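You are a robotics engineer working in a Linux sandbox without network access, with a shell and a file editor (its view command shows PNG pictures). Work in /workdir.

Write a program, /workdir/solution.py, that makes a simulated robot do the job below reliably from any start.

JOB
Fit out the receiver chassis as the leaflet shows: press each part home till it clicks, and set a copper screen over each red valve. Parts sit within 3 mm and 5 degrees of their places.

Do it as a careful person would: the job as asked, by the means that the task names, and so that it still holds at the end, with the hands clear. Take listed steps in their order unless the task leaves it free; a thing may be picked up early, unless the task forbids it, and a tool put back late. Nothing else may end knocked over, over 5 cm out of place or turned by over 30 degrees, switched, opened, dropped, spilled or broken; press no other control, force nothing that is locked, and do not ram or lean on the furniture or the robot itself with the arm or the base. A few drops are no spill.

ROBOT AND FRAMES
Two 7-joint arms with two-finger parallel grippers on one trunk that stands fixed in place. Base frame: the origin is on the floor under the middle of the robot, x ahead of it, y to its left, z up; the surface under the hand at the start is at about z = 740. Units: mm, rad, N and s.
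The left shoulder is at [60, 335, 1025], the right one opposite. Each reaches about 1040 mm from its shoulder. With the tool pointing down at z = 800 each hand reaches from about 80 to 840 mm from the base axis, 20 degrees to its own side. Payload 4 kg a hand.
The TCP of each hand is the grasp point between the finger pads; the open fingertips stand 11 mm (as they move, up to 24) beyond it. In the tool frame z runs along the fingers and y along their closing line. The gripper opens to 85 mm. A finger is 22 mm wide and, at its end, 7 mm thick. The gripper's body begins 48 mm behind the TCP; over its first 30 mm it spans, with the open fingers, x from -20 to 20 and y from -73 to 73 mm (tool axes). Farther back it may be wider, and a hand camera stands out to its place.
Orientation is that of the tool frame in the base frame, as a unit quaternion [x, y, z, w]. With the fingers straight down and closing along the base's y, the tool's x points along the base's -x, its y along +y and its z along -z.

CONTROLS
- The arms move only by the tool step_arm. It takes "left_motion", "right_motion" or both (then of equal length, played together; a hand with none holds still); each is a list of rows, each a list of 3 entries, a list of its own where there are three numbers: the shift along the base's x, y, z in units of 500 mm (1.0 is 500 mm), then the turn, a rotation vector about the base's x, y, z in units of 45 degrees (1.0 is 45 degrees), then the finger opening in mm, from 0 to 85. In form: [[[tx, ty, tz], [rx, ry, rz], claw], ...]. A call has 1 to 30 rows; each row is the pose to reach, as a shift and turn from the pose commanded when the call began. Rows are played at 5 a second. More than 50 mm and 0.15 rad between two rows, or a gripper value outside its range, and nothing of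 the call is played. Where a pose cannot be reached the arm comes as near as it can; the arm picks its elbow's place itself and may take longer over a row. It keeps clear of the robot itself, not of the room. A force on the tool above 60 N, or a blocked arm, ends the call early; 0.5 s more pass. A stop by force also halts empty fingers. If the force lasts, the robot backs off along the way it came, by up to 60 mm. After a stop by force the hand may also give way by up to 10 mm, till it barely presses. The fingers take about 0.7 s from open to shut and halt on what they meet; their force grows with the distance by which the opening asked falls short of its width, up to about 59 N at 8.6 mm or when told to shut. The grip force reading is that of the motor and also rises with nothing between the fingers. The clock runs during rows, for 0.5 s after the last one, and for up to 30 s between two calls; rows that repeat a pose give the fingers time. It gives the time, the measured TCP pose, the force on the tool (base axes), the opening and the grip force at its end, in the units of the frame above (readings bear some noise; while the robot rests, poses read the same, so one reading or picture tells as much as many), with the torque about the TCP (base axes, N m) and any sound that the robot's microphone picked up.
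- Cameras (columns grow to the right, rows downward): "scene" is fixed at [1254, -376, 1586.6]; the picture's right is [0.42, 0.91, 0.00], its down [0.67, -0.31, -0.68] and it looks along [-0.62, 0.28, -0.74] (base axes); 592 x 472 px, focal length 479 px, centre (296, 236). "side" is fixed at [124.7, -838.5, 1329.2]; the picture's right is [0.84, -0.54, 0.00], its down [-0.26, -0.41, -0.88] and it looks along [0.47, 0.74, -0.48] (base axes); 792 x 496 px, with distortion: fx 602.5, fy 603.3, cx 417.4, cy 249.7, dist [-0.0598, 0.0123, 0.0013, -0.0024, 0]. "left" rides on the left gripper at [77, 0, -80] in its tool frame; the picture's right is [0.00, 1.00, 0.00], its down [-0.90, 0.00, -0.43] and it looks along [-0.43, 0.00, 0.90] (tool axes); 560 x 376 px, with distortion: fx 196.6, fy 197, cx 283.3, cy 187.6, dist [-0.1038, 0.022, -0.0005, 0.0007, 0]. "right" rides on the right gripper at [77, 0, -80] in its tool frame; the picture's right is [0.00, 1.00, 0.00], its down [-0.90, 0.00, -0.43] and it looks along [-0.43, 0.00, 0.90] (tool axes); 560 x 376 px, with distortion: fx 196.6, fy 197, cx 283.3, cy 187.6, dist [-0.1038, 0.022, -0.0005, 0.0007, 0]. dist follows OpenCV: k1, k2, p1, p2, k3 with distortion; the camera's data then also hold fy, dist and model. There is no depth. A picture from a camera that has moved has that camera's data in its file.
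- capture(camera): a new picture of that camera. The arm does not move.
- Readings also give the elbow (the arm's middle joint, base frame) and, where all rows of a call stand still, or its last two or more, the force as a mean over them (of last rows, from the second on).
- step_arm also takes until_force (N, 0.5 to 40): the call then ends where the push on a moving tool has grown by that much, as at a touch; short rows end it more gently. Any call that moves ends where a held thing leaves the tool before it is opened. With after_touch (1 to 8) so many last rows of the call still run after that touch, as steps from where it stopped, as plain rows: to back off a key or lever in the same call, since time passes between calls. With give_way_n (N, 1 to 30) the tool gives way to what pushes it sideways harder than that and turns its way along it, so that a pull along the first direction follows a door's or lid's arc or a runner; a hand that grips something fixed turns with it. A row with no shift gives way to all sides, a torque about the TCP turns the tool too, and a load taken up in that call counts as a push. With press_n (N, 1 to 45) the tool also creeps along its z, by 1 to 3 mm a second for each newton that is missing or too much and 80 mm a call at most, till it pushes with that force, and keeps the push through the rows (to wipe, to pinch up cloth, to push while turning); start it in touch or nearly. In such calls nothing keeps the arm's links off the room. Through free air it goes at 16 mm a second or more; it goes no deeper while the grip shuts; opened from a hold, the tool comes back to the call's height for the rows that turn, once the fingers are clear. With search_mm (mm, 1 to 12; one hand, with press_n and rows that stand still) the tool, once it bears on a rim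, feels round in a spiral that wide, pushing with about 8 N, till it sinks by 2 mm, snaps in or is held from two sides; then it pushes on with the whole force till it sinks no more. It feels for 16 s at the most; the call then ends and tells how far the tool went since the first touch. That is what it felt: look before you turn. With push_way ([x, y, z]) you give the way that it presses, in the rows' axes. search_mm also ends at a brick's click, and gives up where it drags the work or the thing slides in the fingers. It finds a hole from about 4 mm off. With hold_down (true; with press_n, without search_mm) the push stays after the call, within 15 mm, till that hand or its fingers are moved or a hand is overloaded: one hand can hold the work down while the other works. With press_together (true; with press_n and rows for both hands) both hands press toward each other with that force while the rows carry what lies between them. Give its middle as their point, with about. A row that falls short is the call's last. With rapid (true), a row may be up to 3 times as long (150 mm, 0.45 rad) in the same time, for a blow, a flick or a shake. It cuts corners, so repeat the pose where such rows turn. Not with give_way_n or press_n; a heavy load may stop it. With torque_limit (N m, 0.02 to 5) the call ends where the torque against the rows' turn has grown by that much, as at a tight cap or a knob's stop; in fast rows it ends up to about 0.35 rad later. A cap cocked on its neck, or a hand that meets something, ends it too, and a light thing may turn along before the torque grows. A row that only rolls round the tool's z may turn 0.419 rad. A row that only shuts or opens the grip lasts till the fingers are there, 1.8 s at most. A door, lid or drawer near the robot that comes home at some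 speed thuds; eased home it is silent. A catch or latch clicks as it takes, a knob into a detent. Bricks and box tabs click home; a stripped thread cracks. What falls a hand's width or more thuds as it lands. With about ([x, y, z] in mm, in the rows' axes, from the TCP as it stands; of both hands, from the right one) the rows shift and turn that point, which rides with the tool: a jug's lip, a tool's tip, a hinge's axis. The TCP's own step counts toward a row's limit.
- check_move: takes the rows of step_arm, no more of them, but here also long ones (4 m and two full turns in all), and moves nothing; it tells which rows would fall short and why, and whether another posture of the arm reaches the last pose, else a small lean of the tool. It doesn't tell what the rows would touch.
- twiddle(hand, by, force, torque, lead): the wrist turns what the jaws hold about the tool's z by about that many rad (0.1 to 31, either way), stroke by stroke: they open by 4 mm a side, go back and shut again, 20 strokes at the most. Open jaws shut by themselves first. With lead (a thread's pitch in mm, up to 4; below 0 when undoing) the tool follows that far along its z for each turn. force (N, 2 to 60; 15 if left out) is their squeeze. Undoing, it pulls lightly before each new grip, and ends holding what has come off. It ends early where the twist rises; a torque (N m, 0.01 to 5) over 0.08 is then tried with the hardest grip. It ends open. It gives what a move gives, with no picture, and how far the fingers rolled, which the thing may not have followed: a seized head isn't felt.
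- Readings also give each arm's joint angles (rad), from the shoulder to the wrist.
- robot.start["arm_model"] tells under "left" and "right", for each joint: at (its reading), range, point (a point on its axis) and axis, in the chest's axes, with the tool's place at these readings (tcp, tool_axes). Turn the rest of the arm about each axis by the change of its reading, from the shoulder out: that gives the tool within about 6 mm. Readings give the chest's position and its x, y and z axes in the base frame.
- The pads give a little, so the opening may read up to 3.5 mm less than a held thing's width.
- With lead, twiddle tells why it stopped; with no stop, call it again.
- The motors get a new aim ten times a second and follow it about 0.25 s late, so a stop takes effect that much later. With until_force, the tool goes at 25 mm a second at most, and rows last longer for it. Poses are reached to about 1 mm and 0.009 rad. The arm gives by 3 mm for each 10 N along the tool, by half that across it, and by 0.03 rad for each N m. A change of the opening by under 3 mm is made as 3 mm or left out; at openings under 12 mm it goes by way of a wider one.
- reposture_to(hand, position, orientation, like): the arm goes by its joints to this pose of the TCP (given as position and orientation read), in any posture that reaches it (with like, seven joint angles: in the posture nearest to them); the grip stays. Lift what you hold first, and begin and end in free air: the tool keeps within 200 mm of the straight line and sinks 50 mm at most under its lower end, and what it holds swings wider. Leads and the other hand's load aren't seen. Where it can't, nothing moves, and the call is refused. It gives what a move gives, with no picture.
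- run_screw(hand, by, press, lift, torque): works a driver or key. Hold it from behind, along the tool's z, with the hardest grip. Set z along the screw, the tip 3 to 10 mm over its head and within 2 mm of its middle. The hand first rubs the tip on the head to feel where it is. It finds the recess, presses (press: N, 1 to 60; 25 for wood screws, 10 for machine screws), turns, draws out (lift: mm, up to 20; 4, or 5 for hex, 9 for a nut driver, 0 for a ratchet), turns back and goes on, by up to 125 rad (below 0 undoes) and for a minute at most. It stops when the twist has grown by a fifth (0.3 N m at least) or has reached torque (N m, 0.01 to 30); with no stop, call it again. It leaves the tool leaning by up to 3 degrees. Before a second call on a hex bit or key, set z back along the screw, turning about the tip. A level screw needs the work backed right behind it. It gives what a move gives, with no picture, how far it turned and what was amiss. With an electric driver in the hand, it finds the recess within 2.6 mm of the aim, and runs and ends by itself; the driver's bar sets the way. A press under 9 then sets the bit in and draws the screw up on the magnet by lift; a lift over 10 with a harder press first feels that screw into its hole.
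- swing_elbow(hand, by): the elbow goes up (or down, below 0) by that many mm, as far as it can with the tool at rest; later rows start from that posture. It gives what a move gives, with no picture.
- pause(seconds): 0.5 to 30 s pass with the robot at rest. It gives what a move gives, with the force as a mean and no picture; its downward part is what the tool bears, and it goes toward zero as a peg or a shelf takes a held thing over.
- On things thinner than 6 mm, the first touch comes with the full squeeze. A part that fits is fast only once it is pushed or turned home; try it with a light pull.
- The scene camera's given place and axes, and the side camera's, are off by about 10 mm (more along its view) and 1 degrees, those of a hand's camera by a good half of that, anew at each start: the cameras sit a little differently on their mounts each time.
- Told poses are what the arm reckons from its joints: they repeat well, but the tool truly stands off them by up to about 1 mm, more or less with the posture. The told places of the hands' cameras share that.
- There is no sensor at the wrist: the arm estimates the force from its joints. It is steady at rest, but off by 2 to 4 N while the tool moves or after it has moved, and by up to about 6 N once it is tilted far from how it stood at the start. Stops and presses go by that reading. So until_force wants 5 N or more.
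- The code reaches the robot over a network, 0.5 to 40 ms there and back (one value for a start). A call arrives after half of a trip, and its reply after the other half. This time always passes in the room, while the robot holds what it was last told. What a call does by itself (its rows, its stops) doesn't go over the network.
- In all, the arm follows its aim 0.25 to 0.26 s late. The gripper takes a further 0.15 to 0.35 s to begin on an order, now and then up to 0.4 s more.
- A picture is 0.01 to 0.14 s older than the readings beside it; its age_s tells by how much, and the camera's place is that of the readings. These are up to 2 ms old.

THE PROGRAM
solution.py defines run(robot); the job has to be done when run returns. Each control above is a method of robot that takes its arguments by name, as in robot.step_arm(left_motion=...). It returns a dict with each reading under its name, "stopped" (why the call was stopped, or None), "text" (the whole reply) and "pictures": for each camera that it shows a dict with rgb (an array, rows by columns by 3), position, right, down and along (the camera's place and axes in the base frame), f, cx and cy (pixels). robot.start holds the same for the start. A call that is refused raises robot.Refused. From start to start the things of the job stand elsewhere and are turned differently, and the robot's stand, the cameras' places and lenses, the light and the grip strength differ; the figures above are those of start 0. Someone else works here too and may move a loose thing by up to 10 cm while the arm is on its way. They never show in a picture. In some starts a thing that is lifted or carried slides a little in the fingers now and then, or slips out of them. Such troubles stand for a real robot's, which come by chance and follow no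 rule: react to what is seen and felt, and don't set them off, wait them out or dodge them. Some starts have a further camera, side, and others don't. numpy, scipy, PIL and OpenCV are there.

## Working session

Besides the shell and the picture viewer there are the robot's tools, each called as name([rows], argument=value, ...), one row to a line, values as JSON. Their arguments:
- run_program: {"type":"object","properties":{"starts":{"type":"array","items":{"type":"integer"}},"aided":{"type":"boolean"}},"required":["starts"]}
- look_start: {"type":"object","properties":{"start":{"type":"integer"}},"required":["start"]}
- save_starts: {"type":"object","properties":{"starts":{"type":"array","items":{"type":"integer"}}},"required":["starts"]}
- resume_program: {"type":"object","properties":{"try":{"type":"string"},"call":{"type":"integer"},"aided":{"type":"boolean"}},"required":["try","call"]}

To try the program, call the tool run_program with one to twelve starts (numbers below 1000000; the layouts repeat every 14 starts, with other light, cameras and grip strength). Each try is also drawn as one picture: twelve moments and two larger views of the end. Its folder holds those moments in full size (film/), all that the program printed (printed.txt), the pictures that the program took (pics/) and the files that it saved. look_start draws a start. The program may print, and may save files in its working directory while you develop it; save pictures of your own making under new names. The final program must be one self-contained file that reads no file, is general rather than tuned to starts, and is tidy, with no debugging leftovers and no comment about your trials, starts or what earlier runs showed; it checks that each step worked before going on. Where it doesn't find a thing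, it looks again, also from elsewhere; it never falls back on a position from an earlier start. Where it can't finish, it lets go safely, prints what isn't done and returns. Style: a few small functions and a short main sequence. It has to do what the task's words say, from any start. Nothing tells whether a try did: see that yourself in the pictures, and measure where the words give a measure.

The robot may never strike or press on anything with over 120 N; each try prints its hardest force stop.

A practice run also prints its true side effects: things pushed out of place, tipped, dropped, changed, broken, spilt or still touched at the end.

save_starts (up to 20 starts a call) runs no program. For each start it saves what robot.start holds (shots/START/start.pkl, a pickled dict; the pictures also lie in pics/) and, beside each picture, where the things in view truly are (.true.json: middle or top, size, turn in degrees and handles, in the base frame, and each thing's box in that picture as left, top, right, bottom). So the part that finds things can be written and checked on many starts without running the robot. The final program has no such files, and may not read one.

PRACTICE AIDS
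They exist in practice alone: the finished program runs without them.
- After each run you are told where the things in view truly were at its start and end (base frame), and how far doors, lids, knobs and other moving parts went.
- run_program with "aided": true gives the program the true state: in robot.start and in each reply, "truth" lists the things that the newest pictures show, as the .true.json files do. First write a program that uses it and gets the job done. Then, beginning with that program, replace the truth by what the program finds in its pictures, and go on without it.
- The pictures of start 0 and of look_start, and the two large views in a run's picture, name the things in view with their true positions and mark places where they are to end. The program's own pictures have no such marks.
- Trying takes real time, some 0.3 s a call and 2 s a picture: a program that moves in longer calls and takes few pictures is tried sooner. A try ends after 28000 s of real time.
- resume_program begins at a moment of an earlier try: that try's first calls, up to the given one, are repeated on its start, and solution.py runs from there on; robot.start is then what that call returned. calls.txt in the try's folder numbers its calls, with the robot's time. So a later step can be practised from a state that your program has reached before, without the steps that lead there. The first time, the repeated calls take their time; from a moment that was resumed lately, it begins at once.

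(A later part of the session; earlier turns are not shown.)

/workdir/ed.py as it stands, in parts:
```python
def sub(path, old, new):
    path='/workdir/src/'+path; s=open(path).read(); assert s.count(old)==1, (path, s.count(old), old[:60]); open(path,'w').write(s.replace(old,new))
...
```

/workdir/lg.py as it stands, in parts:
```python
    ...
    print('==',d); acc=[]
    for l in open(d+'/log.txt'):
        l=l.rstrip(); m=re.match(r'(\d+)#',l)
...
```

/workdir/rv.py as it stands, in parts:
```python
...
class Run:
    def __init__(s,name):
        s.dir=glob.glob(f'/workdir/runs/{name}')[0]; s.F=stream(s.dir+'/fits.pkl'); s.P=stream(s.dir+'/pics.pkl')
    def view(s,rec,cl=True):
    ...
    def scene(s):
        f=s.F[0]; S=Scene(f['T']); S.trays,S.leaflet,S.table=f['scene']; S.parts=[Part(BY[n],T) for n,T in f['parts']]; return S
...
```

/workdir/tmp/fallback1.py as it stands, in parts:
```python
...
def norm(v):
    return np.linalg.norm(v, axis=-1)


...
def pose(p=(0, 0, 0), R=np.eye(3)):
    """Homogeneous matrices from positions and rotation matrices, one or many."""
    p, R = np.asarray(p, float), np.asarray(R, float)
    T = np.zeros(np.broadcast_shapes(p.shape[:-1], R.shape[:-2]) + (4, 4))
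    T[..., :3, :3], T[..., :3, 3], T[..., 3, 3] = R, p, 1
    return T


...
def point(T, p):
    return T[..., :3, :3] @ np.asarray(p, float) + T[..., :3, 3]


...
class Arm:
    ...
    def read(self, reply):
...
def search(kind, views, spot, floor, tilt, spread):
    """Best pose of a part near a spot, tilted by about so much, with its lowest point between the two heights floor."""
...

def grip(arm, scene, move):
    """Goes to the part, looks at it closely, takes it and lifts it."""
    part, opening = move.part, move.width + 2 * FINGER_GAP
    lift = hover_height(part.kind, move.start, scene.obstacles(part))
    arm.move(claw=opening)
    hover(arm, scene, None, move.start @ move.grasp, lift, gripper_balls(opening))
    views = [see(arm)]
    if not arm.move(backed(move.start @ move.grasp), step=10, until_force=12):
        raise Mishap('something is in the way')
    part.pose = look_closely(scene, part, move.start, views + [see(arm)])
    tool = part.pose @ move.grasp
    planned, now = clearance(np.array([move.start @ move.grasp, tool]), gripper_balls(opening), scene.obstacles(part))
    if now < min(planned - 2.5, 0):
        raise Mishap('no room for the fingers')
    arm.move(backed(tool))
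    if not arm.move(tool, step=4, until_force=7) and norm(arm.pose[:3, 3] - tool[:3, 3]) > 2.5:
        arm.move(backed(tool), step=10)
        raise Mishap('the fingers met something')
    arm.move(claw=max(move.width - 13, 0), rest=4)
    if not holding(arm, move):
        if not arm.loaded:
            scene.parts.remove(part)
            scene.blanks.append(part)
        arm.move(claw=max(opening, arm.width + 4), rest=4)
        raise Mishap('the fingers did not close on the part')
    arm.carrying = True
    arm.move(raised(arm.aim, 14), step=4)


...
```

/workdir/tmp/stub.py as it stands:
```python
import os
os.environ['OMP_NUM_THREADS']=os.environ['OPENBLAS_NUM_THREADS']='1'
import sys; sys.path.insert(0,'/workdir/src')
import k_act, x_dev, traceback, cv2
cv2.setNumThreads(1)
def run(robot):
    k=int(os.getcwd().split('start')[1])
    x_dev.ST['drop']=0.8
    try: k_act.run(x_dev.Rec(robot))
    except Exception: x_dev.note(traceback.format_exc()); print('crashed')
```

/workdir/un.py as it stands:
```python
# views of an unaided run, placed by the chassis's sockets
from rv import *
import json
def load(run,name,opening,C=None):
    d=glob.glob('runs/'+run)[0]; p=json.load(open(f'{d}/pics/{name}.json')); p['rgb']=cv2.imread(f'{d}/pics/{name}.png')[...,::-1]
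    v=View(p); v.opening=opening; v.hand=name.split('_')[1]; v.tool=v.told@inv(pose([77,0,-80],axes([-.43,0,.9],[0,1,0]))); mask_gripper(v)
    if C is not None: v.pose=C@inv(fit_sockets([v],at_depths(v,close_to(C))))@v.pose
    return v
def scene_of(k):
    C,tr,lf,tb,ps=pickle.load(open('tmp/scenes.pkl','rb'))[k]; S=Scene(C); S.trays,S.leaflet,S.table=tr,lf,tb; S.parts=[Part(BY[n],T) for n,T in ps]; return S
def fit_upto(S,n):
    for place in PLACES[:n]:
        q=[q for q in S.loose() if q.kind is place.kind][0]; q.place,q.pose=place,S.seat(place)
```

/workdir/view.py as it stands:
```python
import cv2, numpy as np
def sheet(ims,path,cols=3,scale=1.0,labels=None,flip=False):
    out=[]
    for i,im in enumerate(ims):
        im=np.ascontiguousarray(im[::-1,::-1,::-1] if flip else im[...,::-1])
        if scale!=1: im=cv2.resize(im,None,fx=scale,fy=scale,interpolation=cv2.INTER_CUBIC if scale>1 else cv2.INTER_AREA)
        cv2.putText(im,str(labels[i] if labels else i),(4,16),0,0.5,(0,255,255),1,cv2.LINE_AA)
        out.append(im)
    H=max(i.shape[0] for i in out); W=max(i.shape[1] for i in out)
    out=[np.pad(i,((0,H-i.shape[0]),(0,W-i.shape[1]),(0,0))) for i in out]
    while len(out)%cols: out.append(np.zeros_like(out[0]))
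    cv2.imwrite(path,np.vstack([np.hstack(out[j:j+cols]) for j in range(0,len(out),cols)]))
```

resume_program(try="020_start200", call=207)

```text
start 200: the program ran to its end; ended at 412 s after 7 calls; force stops 0; side effects: rd chassis is still touched; picture: runs/021_start200/film.png
truly, at the start (base frame, mm): copper screen middle [727.0, 353.0, 785.0], turned 43.0 degrees; copper screen middle [870.0, -144.0, 761.0], turned 132.0 degrees; green coil middle [589.0, 352.0, 763.0], turned 146.0 degrees; blue coil middle [796.0, 342.0, 763.0], turned -173.0 degrees; red valve middle [654.0, 528.0, 758.0], turned 42.0 degrees; red valve middle [667.0, 316.0, 790.0], turned -80.0 degrees; gold valve middle [494.0, -232.0, 755.0], turned -75.0 degrees; clear valve middle [875.0, 397.0, 755.0], turned -102.0 degrees; clear valve middle [581.0, -437.0, 755.0], turned -177.0 degrees; square filter can middle [655.0, 390.0, 782.0], turned -80.0 degrees; square filter can middle [701.0, -283.0, 782.0], turned -88.0 degrees; smoothing capacitor middle [502.0, 0.0, 755.0], turned 137.0 degrees; smoothing capacitor middle [717.0, -410.0, 759.0], turned -26.0 degrees; large knob middle [530.0, 104.0, 751.0], turned 178.0 degrees; small knob middle [763.0, 516.0, 759.0], turned -100.0 degrees; small knob middle [538.0, -102.0, 751.0], turned -142.0 degrees
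truly, at the end (base frame, mm): copper screen middle [727.0, 353.0, 785.0], turned 43.0 degrees; copper screen middle [870.0, -144.0, 761.0], turned 132.0 degrees; green coil middle [589.0, 352.0, 763.0], turned 146.0 degrees; blue coil middle [796.0, 342.0, 763.0], turned -173.0 degrees; red valve middle [651.0, 526.0, 758.0], turned 44.0 degrees; red valve middle [667.0, 316.0, 790.0], turned -80.0 degrees; gold valve middle [494.0, -232.0, 755.0], turned -75.0 degrees; clear valve middle [875.0, 397.0, 755.0], turned -102.0 degrees; clear valve middle [581.0, -437.0, 755.0], turned -177.0 degrees; square filter can middle [655.0, 390.0, 782.0], turned -80.0 degrees; square filter can middle [701.0, -283.0, 782.0], turned -88.0 degrees; smoothing capacitor middle [502.0, 0.0, 755.0], turned 137.0 degrees; smoothing capacitor middle [717.0, -410.0, 759.0], turned -26.0 degrees; large knob middle [625.0, 128.0, 798.0], turned -135.0 degrees; small knob middle [625.0, 4.0, 798.0], turned -176.0 degrees; small knob middle [625.0, 60.0, 798.0], turned -114.0 degrees
[ 618.7 -162.4  809.4] [0.4, -0.2, 0.2] 42.4
stopped in row 12 (right hand): the force on the tool changed by as much as was asked; the commanded pose now lies on the row's line, as far along as the tool got [ 2.5  0.3 42.8] [2.5, -2.0, -0.2] [-0.16, 0.36, 0.16]
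[ 2.4  0.4 42.9] [615.7, -153.3, 767.5] [2.4, -3.7, 2.5] [-0.17, 0.34, 0.11]
[ 2.5 -0.2 43.2] [616.3, -153.2, 767.2] [2.0, -5.0, 4.0] [-0.26, 0.27, 0.02]
[ 3.2 -0.5 45.3] [616.6, -153.2, 765.0] [2.6, -5.6, 4.5] [-0.15, 0.42, 0.08]
[ 3.1 -0.5 45.8] [616.6, -153.0, 764.5] [1.9, -5.7, 6.7] [-0.18, 0.31, 0.15]
```

```bash
cd /workdir && python - <<'E'
from ed import *
sub('k_act.py','''def grip(arm, scene, move):
    """Goes to the part, looks at it closely, takes it and lifts it."""''','''def grip(arm, scene, move, slack):
    """Goes to the part, looks at it closely, takes it and lifts it; the fingers may be held off their aim by the slack."""''')
sub('k_act.py','norm(arm.pose[:3, 3] - tool[:3, 3]) > 2.5:','norm(arm.pose[:3, 3] - tool[:3, 3]) > slack:')
sub('k_act.py','        grip(arm, scene, move)\n','        grip(arm, scene, move, (2.5 if place else 5) + scene.setbacks / 2)\n')
E
cp tmp/stub.py solution.py
```

```text
(no output)
```

run_program(starts=[129,131,132,133], aided=true)

```text
start 129: the program ran to its end; ended at 3442 s after 1699 calls; force stops 1, the hardest at 60 N; side effects: rd screen0 on the floor; picture: runs/022_start129/film.png
truly, at the start (base frame, mm): copper screen middle [909.0, 316.0, 777.0], turned -153.0 degrees; copper screen middle [642.0, -244.0, 785.0], turned 169.0 degrees; green coil middle [773.0, 500.0, 755.0], turned -5.0 degrees; blue coil middle [536.0, 509.0, 755.0], turned -57.0 degrees; red valve middle [561.0, 368.0, 763.0], turned 153.0 degrees; red valve middle [671.0, 249.0, 790.0], turned -89.0 degrees; gold valve middle [876.0, -300.0, 756.0], turned -14.0 degrees; clear valve middle [716.0, 390.0, 763.0], turned -111.0 degrees; clear valve middle [593.0, -508.0, 755.0], turned 1.0 degrees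; square filter can middle [670.0, 324.0, 782.0], turned -89.0 degrees; square filter can middle [677.0, -325.0, 782.0], turned -90.0 degrees; smoothing capacitor middle [534.0, -327.0, 763.0], turned 93.0 degrees; smoothing capacitor middle [653.0, -444.0, 761.0], turned -81.0 degrees; large knob middle [511.0, 50.0, 751.0], turned -71.0 degrees; small knob middle [755.0, 257.0, 759.0], turned -65.0 degrees; small knob middle [952.0, -285.0, 751.0], turned -38.0 degrees
truly, at the end (base frame, mm): copper screen middle [1433.0, 555.0, 37.0], turned -55.0 degrees; copper screen middle [692.0, 89.0, 821.0], turned 144.0 degrees; green coil middle [692.0, 150.0, 818.0], turned -17.0 degrees; blue coil middle [625.0, 150.0, 818.0], turned -131.0 degrees; red valve middle [693.0, -31.0, 826.0], turned -116.0 degrees; red valve middle [692.0, 89.0, 826.0], turned -125.0 degrees; gold valve middle [692.0, -150.0, 823.0], turned 150.0 degrees; clear valve middle [757.0, -150.0, 830.0], turned -166.0 degrees; clear valve middle [757.0, 30.0, 830.0], turned 169.0 degrees; square filter can middle [692.0, 30.0, 818.0], turned 180.0 degrees; square filter can middle [639.0, -74.0, 813.0], turned -85.0 degrees; smoothing capacitor middle [757.0, -31.0, 815.0], turned 97.0 degrees; smoothing capacitor middle [757.0, -91.0, 815.0], turned -53.0 degrees; large knob middle [625.0, 78.0, 798.0], turned -45.0 degrees; small knob middle [625.0, 10.0, 798.0], turned -112.0 degrees; small knob middle [625.0, -46.0, 798.0], turned -37.0 degrees
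large knob: test drop
fuse: test drop
lamp: the part is not where it was
lamp: test drop
copper screen: the fingers did not close on the part
capacitor: test drop
square can: test drop
blue coil: test drop
green coil: test drop
red valve: test drop
copper screen: test drop
gold valve: test drop
clear valve: test drop
Not fitted: square can, copper screen.

start 131: the program ran to its end; ended at 4241 s after 2014 calls; force stops 0; side effects: rd coil0 on the floor; rd coil1 on the floor; picture: runs/022_start131/film.png
truly, at the start (base frame, mm): copper screen middle [439.0, 304.0, 777.0], turned 176.0 degrees; copper screen middle [511.0, -167.0, 785.0], turned -1.0 degrees; green coil middle [848.0, 272.0, 755.0], turned -164.0 degrees; blue coil middle [460.0, 74.0, 755.0], turned 75.0 degrees; red valve middle [768.0, 357.0, 763.0], turned 96.0 degrees; red valve middle [627.0, 300.0, 790.0], turned -90.0 degrees; gold valve middle [581.0, -212.0, 764.0], turned 37.0 degrees; clear valve middle [737.0, 418.0, 763.0], turned -169.0 degrees; clear valve middle [479.0, -106.0, 755.0], turned 147.0 degrees; square filter can middle [627.0, 375.0, 782.0], turned -90.0 degrees; square filter can middle [627.0, -275.0, 782.0], turned -90.0 degrees; smoothing capacitor middle [846.0, -144.0, 755.0], turned 53.0 degrees; smoothing capacitor middle [517.0, -294.0, 763.0], turned -79.0 degrees; large knob middle [480.0, 218.0, 751.0], turned -34.0 degrees; small knob middle [565.0, 455.0, 759.0], turned 28.0 degrees; small knob middle [497.0, -424.0, 751.0], turned 24.0 degrees
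truly, at the end (base frame, mm): copper screen middle [642.0, 20.0, 821.0], turned -137.0 degrees; copper screen middle [643.0, 139.0, 821.0], turned -17.0 degrees; green coil middle [1197.0, 684.0, 15.0], turned 124.0 degrees; blue coil middle [545.0, 165.0, 15.0], turned 6.0 degrees; red valve middle [642.0, 139.0, 826.0], turned 90.0 degrees; red valve middle [642.0, 20.0, 826.0], turned -88.0 degrees; gold valve middle [642.0, -101.0, 823.0], turned 100.0 degrees; clear valve middle [707.0, 79.0, 830.0], turned 121.0 degrees; clear valve middle [707.0, -100.0, 830.0], turned 37.0 degrees; square filter can middle [671.0, 250.0, 760.0], turned -90.0 degrees; square filter can middle [642.0, 80.0, 818.0], turned -90.0 degrees; smoothing capacitor middle [707.0, -40.0, 815.0], turned -152.0 degrees; smoothing capacitor middle [707.0, 20.0, 815.0], turned -54.0 degrees; large knob middle [575.0, 128.0, 798.0], turned -31.0 degrees; small knob middle [575.0, 60.0, 798.0], turned 28.0 degrees; small knob middle [604.0, -145.0, 754.0], turned -92.0 degrees
large knob: test drop
small knob: test drop
small knob: test drop
fuse: test drop
lamp: test drop
capacitor: test drop
capacitor: test drop
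square can: test drop
blue coil: test drop
green coil: test drop
red valve: test drop
red valve: test drop
red valve: the fingers met something
red valve: the fingers met something
red valve: the fingers met something
copper screen: test drop
gold valve: test drop
clear valve: test drop
clear valve: test drop
small knob: the fingers met something
red valve: the fingers did not close on the part
red valve: the fingers met something
red valve: the fingers met something
red valve: the part did not click
copper screen: test drop
Not fitted: small knob, square can, blue coil, green coil.

start 132: the program ran to its end; ended at 3959 s after 1952 calls; force stops 0; side effects: rd knob0 on the floor; rd clear1 broken; picture: runs/022_start132/film.png
truly, at the start (base frame, mm): copper screen middle [468.0, 300.0, 785.0], turned -100.0 degrees; copper screen middle [466.0, -54.0, 777.0], turned -16.0 degrees; green coil middle [571.0, 448.0, 763.0], turned -165.0 degrees; blue coil middle [425.0, 461.0, 755.0], turned 133.0 degrees; red valve middle [533.0, 547.0, 755.0], turned -65.0 degrees; red valve middle [612.0, 291.0, 790.0], turned -92.0 degrees; gold valve middle [713.0, -178.0, 764.0], turned 113.0 degrees; clear valve middle [822.0, 308.0, 756.0], turned 118.0 degrees; clear valve middle [420.0, -197.0, 755.0], turned -121.0 degrees; square filter can middle [615.0, 365.0, 782.0], turned -92.0 degrees; square filter can middle [628.0, -271.0, 782.0], turned -87.0 degrees; smoothing capacitor middle [483.0, -336.0, 763.0], turned -146.0 degrees; smoothing capacitor middle [611.0, -213.0, 763.0], turned -43.0 degrees; large knob middle [817.0, 467.0, 751.0], turned -104.0 degrees; small knob middle [484.0, 17.0, 751.0], turned 79.0 degrees; small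 knob middle [595.0, -454.0, 751.0], turned -24.0 degrees
truly, at the end (base frame, mm): copper screen middle [642.0, 140.0, 821.0], turned 47.0 degrees; copper screen middle [642.0, 20.0, 821.0], turned 78.0 degrees; green coil middle [643.0, 200.0, 818.0], turned -101.0 degrees; blue coil middle [576.0, 200.0, 818.0], turned 135.0 degrees; red valve middle [641.0, 19.0, 827.0], turned 90.0 degrees; red valve middle [643.0, 140.0, 826.0], turned -65.0 degrees; gold valve middle [642.0, -100.0, 823.0], turned -44.0 degrees; clear valve middle [707.0, 80.0, 830.0], turned 148.0 degrees; clear valve middle [-10520.0, -9490.0, -60043.0], turned 60.0 degrees; square filter can middle [619.0, -40.0, 807.0], turned 180.0 degrees; square filter can middle [643.0, 80.0, 818.0], turned -90.0 degrees; smoothing capacitor middle [707.0, 20.0, 815.0], turned 153.0 degrees; smoothing capacitor middle [707.0, -40.0, 815.0], turned 34.0 degrees; large knob middle [576.0, 128.0, 798.0], turned -163.0 degrees; small knob middle [366.0, -14.0, 11.0], turned -34.0 degrees; small knob middle [576.0, 60.0, 798.0], turned -10.0 degrees
large knob: test drop
small knob: test drop
capacitor: test drop
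small knob: the part is not where it was
gold valve: test drop
small knob: the part is not where it was
fuse: test drop
lamp: test drop
capacitor: test drop
square can: real slip
square can: the part did not click
square can: the part did not click
blue coil: test drop
green coil: test drop
red valve: test drop
red valve: the part did not go in
copper screen: test drop
copper screen: the part slipped or met something
copper screen: the part slipped or met something
copper screen: real slip
gold valve: test drop
clear valve: test drop
clear valve: the part is not where it was
Not fitted: small knob, square can, clear valve.

start 133: the program ran to its end; ended at 3528 s after 1740 calls; force stops 0; side effects: none; picture: runs/022_start133/film.png
truly, at the start (base frame, mm): copper screen middle [830.0, 189.0, 761.0], turned 98.0 degrees; copper screen middle [920.0, -329.0, 777.0], turned -74.0 degrees; green coil middle [705.0, 472.0, 755.0], turned 79.0 degrees; blue coil middle [459.0, 403.0, 755.0], turned 80.0 degrees; red valve middle [557.0, 173.0, 763.0], turned -22.0 degrees; red valve middle [627.0, 200.0, 790.0], turned -90.0 degrees; gold valve middle [797.0, -230.0, 755.0], turned -179.0 degrees; clear valve middle [588.0, 278.0, 764.0], turned 0.0 degrees; clear valve middle [476.0, -175.0, 755.0], turned 74.0 degrees; square filter can middle [627.0, 275.0, 782.0], turned -90.0 degrees; square filter can middle [627.0, -375.0, 782.0], turned -90.0 degrees; smoothing capacitor middle [478.0, -66.0, 755.0], turned 180.0 degrees; smoothing capacitor middle [440.0, -290.0, 755.0], turned -65.0 degrees; large knob middle [443.0, 291.0, 751.0], turned 24.0 degrees; small knob middle [436.0, 193.0, 751.0], turned -28.0 degrees; small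 knob middle [661.0, -551.0, 751.0], turned -155.0 degrees
truly, at the end (base frame, mm): copper screen middle [642.0, -80.0, 821.0], turned -2.0 degrees; copper screen middle [642.0, 40.0, 821.0], turned -87.0 degrees; green coil middle [642.0, 100.0, 818.0], turned -146.0 degrees; blue coil middle [575.0, 100.0, 818.0], turned 91.0 degrees; red valve middle [642.0, 40.0, 826.0], turned -120.0 degrees; red valve middle [642.0, -80.0, 826.0], turned -135.0 degrees; gold valve middle [642.0, -200.0, 823.0], turned 45.0 degrees; clear valve middle [707.0, -20.0, 830.0], turned 147.0 degrees; clear valve middle [707.0, -200.0, 830.0], turned -142.0 degrees; square filter can middle [613.0, -105.0, 805.0], turned -66.0 degrees; square filter can middle [642.0, -20.0, 818.0], turned -90.0 degrees; smoothing capacitor middle [707.0, -80.0, 815.0], turned 120.0 degrees; smoothing capacitor middle [707.0, -140.0, 815.0], turned 77.0 degrees; large knob middle [575.0, 28.0, 798.0], turned 179.0 degrees; small knob middle [575.0, -96.0, 798.0], turned 31.0 degrees; small knob middle [575.0, -40.0, 798.0], turned -111.0 degrees
large knob: test drop
small knob: test drop
small knob: test drop
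green coil: test drop
red valve: test drop
small knob: no room for the fingers
small knob: the fingers met something
small knob: the fingers met something
fuse: test drop
lamp: the part is not where it was
lamp: test drop
capacitor: test drop
capacitor: test drop
square can: test drop
square can: the part is not where it was
square can: test drop
green coil: test drop
green coil: the fingers met something
green coil: the fingers met something
green coil: the fingers met something
green coil: the fingers met something
green coil: the fingers met something
green coil: the fingers met something
green coil: the fingers met something
red valve: test drop
gold valve: test drop
clear valve: test drop
clear valve: test drop
square can: test drop
Not fitted: square can.
```

```bash
cd /workdir && cat > dr.py <<'E'
# each drop: where the hand was, where the part came to rest (chassis frame)
from rv import *
import re
for d in sorted(glob.glob('runs/'+sys.argv[1])):
    f=pickle.load(open(d+'/fits.pkl','rb')); C=f['T']; L=open(d+'/log.txt').read().split('\n'); print(d)
    vec=lambda s:np.array([float(a) for a in s.split()])
    for i,l in enumerate(L):
        m=re.match(r'\d+#\d+ ([a-z ]+) (left|right) (fit|detour)',l)
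        if m: k=m[1]
        m=re.match(r'(\d+)#\d+\s+TEST DROP (\S+) \[(.*?)\] \[(.*?)\]',l)
        if m:
            out=[]
            for n in L[i+1:i+14]:
                if 'HEARD' in n: out.append(n.split()[-1])
                q=re.search(r'near: '+k+r' \[(.*?)\] \[(.*?)\] (\S+)(.*)',n)
                if q: out+=[point(inv(C),vec(q[1])).round().astype(int),'az',vec(q[2])[2],q[3],re.sub(r'\s+',' ',q[4])]
                if 'looked' in n: out.append(n[n.index('missing')+8:].replace('[]','')); break
            print(' ',m[1],k,m[2],point(inv(C),vec(m[3])).round().astype(int),vec(m[4]).round().astype(int),'->',*out)
E
python dr.py '022*'
```

```text
runs/022_start129
  163 large knob 0.75 [-76  55  56] [10 14  8] -> [-71  59  20] az 9.2 0.82  | true [ 0.4 1.9 -0.4] tilt 29 
  370 fuse 0.61 [ -72 -523   34] [-2 -8  0] -> [ -70 -533   11] az 1.2 0.00   
  655 lamp 0.75 [ -74 -190   83] [-4 23  0] -> [ -11 -241  -28] az 0.0 0.81   
  920 capacitor 0.26 [ -24 -366   71] [ 3 12  3] -> [ -93 -358  -21] az 0.0 0.84  | true [0.7 1.3 0. ] tilt 90 
  1037 square can 0.64 [ -5 -86  68] [ 2 32  1] -> ['square can']
  1538 blue coil 0.63 [-62 308  70] [ -1 -31  10] -> [-50 352 -21] az 0.0 0.92  | true [-0.1 1.7 0. ] tilt 90 ['square can']
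  1646 green coil 0.09 [ 64 471  26] [ -4 -12  12] -> [ 68 460  26] az 0.9 0.00  | true [ 12.5 41.5 -54.7] tilt 90 ['square can']
  1854 red valve 0.13 [-65 306  37] [ 12 -25   6] -> [-80 314 -20] az 0.0 0.93  | true [-1.3 1.5 0.5] tilt 90 ['square can']
  1962 copper screen 0.37 [155 254  66] [-25 -23   0] -> thud ['copper screen', 'square can']
  2476 gold valve 0.48 [  53 -218   66] [ 0 14  6] -> [  52 -208   46] az 8.0 0.00  | true [132.5 -90.6 -74.5] tilt 90 ['copper screen', 'square can']
  2742 clear valve 0.91 [-37 512  35] [-4  6  1] -> [-32 519  17] az -0.1 0.00  | true [ 56.7 -128.7 -37. ] tilt 90 ['copper screen']
runs/022_start131
  151 large knob 0.76 [-93 113  56] [ 25 -33   9] -> [-84 102  11] az 10.0 0.76  | true [-0.2 0.3 -0. ] tilt 0 
  236 small knob 0.12 [-61 361  53] [  4 -58  19] -> [-57 342 -25] az 10.0 0.93  | true [-0.4 -0.3 0. ] tilt 0 
  321 small knob 0.68 [ -63 -196   67] [ 2 41  0] -> [-182 -492  -30] az 0.0 0.55  | true [103.8 291.6 -1. ] tilt 166 
  388 fuse 0.92 [ -45 -434   32] [ -1 -47   0] -> [ -34 -494   10] az -0.0 0.00   
  513 lamp 0.49 [  39 -213   36] [-13  12   7] -> [  38 -213   26] az 3.8 0.00   
  650 capacitor 0.26 [ 151 -145   50] [-12  14   6] -> [ 157 -146   32] az 3.5 0.00  | true [ 46. -47.9 -61.1] tilt 90 
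  755 capacitor 0.17 [ 127 -195   53] [-19 -50   1] -> [ 183 -158  -29] az -0.0 0.86  | true [0.1 0. 0. ] tilt 90 
  943 square can 0.15 [-11 269 127] [  7 -52   0] -> ['square can']
  1288 blue coil 0.45 [-79  76  78] [-1 15  0] -> thud ['blue coil']
  1599 green coil 0.17 [148 287  46] [-17  21   1] -> thud thud [135 301  25] az -0.8 0.00  | true [ 70.3 -78.9 -53.6] tilt 90 ['blue coil', 'square can']
  1895 red valve 0.90 [ -9 114  83] [ -2 -16   4] -> [38 62 15] az -0.0 0.84  | true [-1.2 -0.2 -0.4] tilt 90 ['green coil', 'blue coil']
  2008 red valve 0.25 [ 17 156 122] [-3 18  0] -> [ 14 178 101] az 0.8 0.00  | true [-14.3 -87.6 -58.8] tilt 0 ['green coil', 'blue coil']
  2582 copper screen 0.04 [-123 -215   79] [33 25 29] -> [-111 -202   -2] az 9.6 0.72  | true [-0.9 -0.1 0.5] tilt 16 ['red valve', 'green coil', 'blue coil']
  2685 gold valve 0.78 [ -15 -169   78] [4 6 2] -> [ -21 -225  -20] az 0.0 0.78  | true [-0.4 0.5 0.5] tilt 90 ['red valve', 'green coil', 'blue coil']
  2789 clear valve 0.15 [ -83 -145   90] [22  7 19] -> [ -63 -126   16] az 0.0 0.59  | true [-0.7 0.5 -0.5] tilt 90 ['red valve', 'green coil', 'blue coil']
  3000 clear valve 0.37 [ -16 -260   48] [9 8 4] -> [  -7 -246  -20] az 0.0 0.80  | true [0.7 0. 0.5] tilt 90 ['red valve', 'green coil', 'blue coil']
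  4139 copper screen 0.36 [-51 194  78] [ 11 -22  10] -> [-77 503  -7] az 10.0 0.77  | true [ 0.2 -0.2 0. ] tilt 0 ['green coil', 'blue coil']
runs/022_start132
  152 large knob 0.72 [ 38 225  34] [-38 -57  24] -> [ 30 213 -25] az 10.0 0.86  | true [-0.6 -0.2 0. ] tilt 0 
  218 small knob 0.16 [-125  -32   42] [32  2 10] -> thud thud [ -31 -249  -19] az 8.6 0.49  | true [ -16.6 -254.8 -13.6] tilt 0 
  347 capacitor 0.31 [ -50 -329   80] [  1 -15  14] -> [  15 -276  -21] az -0.0 0.83  | true [ 0. -0.7 0. ] tilt 90 
  546 gold valve 0.81 [  50 -481   31] [ -8 -56   1] -> [  40 -536   17] az 0.3 0.00  | true [ 30.1 307.6 -36.6] tilt 90 
  699 fuse 0.24 [  44 -367   35] [-14  23  25] -> [  42 -375  -27] az 0.0 0.83   
  883 lamp 0.52 [ -72 -213   47] [-2 15  9] -> [ -77 -211   35] az 6.4 0.00   
  1073 capacitor 0.38 [  -8 -245   63] [11 21  1] -> [  19 -230  -21] az 0.0 0.85  | true [-0.6 -0.1 -0. ] tilt 90 
  1842 blue coil 0.52 [-68 269  86] [  0 -17   5] -> [-64 322 -21] az 0.0 0.85  | true [ 0.3 -0.9 0.1] tilt 90 ['square can']
  1942 green coil 0.14 [-55 395  36] [3 7 0] -> [-71 420 -21] az 0.0 0.84  | true [0.9 0.2 0.1] tilt 90 ['square can']
  2104 red valve 0.93 [-11  -7 145] [  2 -25   0] -> [-36  28  16] az 0.0 0.73  | true [ 0.2 -1.2 0.5] tilt 90 ['square can']
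  2410 copper screen 0.32 [-111  -93  109] [33 11 12] -> [-156  -90  -23] az -0.0 0.93  | true [ 0.1 -0.8 -0. ] tilt 90 
  2670 gold valve 0.10 [  17 -482   23] [-2 17 12] -> [  38 -470   20] az 0.5 0.00  | true [ 4.4 -33.9 -48.1] tilt 90 
  2769 clear valve 0.07 [-180 -247   16] [23  4  9] -> crash ['clear valve']
runs/022_start133
  147 large knob 0.55 [-63 277  85] [  2 -45   5] -> [-48 252 -25] az -10.0 0.81  | true [ 1.3 -0.4 4. ] tilt 160 
  358 small knob 0.48 [-73 195  49] [  8 -43   6] -> [-81 205 -28] az -4.4 0.76  | true [ 0.9 -0.3 -2.5] tilt 143 
  523 small knob 0.23 [-35 220  36] [4 5 0] -> [ 13 545 -30] az -0.0 0.65  | true [ -38.3 -353.5 -0. ] tilt 90 
  577 green coil 0.66 [ 83 514  50] [3 0 0] -> [ 88 512  27] az 9.1 0.00  | true [-25.3 10.4 -56.3] tilt 90 
  604 red valve 0.40 [  3 567  41] [13 -5  3] -> [ 27 567  26] az 2.3 0.00  | true [-62.2 -56.8 -54.5] tilt 90 ['green coil']
  805 fuse 0.77 [ -60 -384   30] [1 1 0] -> 
  975 lamp 0.56 [ -42 -302   73] [ 1 -6  0] -> ['lamp']
  1287 capacitor 0.28 [ -86 -230   35] [18  8  7] -> [ -73 -215   29] az 1.3 0.00  | true [-128.5 -25.2 -58.2] tilt 90 
  1433 capacitor 0.10 [ -61 -228   31] [  3 -13   5] -> [ -69 -231  -21] az 0.0 0.71  | true [-0.2 0.4 -0. ] tilt 90 
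  1519 square can 0.49 [  -3 -125   86] [ 0 62  0] -> [  -2 -106   44] az 10.0 0.72  | true [-2.6 1.5 -1.7] tilt 0 
  1660 square can 0.69 [ -3  30 147] [  0 -47   0] -> ['square can']
  2124 green coil 0.81 [ -1 242  51] [  1 -33  13] -> [  0 196  48] az 8.9 0.00  | true [ 9.9 316.5 -77.2] tilt 90 ['square can']
  2478 red valve 0.65 [-14 212  69] [  7 -45  14] -> [-29 169  16] az -0.0 0.83  | true [ 0.5 0.8 -0.5] tilt 90 ['square can']
  2830 gold valve 0.19 [ 124 -202   40] [-8 -4  0] -> [ 114 -204   24] az -1.2 0.00  | true [ 40.8 24.1 -52.7] tilt 90 ['square can']
  3001 clear valve 0.17 [-38 296  40] [ 10 -28   9] -> [-48 285 -20] az 0.0 0.74  | true [-0.2 -0.6 0.5] tilt 90 
  3097 clear valve 0.91 [  53 -161  131] [ 5 -2  0] -> ['clear valve']
  3252 square can 0.14 [-51 -58 123] [  5 -23   6] -> [-30 -53  16] az -0.0 0.59  | true [-0.4 -1.9 4.9] tilt 99 
```

```bash
cd /workdir; ls; wc -l src/*
```

```text
__pycache__
bias.py
build.py
cam0.py
colours.json
cp.py
data.py
dr.py
ed.py
exp.py
fake.py
fit0.py
fit1.py
kin.py
kin0.py
kin1.py
lg.py
m1.py
m2.py
m3.py
m4.py
meas0.py
mkscenes.py
pics
runs
rv.py
rv2.py
shots
solution.py
src
start0
t1.py
t10.py
t11.py
t12.py
t13.py
t14.py
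t15.py
t16.py
t17.py
t18.py
t19.py
t2.py
t20.py
t21.py
t22.py
t23.py
t24.py
t25.py
t26.py
t27.py
t28.py
t29.py
t3.py
t30.py
t31.py
t32.py
t33.py
t34.py
t35.py
t36.py
t37.py
t38.py
t39.py
t4.py
t40.py
t5.py
t6.py
t7.py
t8.py
t9.py
tmp
train.py
train2.py
un.py
undef.py
v1.py
v2.py
view.py
x_press.py
      0 src/__pycache__
    133 src/a_geometry.py
    108 src/b_camera.py
    133 src/c_chassis.py
    102 src/d_arm.py
    153 src/e_motion.py
     80 src/f_colours.py
    214 src/g_parts.py
    300 src/h_scene.py
    162 src/i_plan.py
    172 src/j_look.py
    348 src/k_act.py
     57 src/x_collect.py
     49 src/x_dev.py
   2011 total
```

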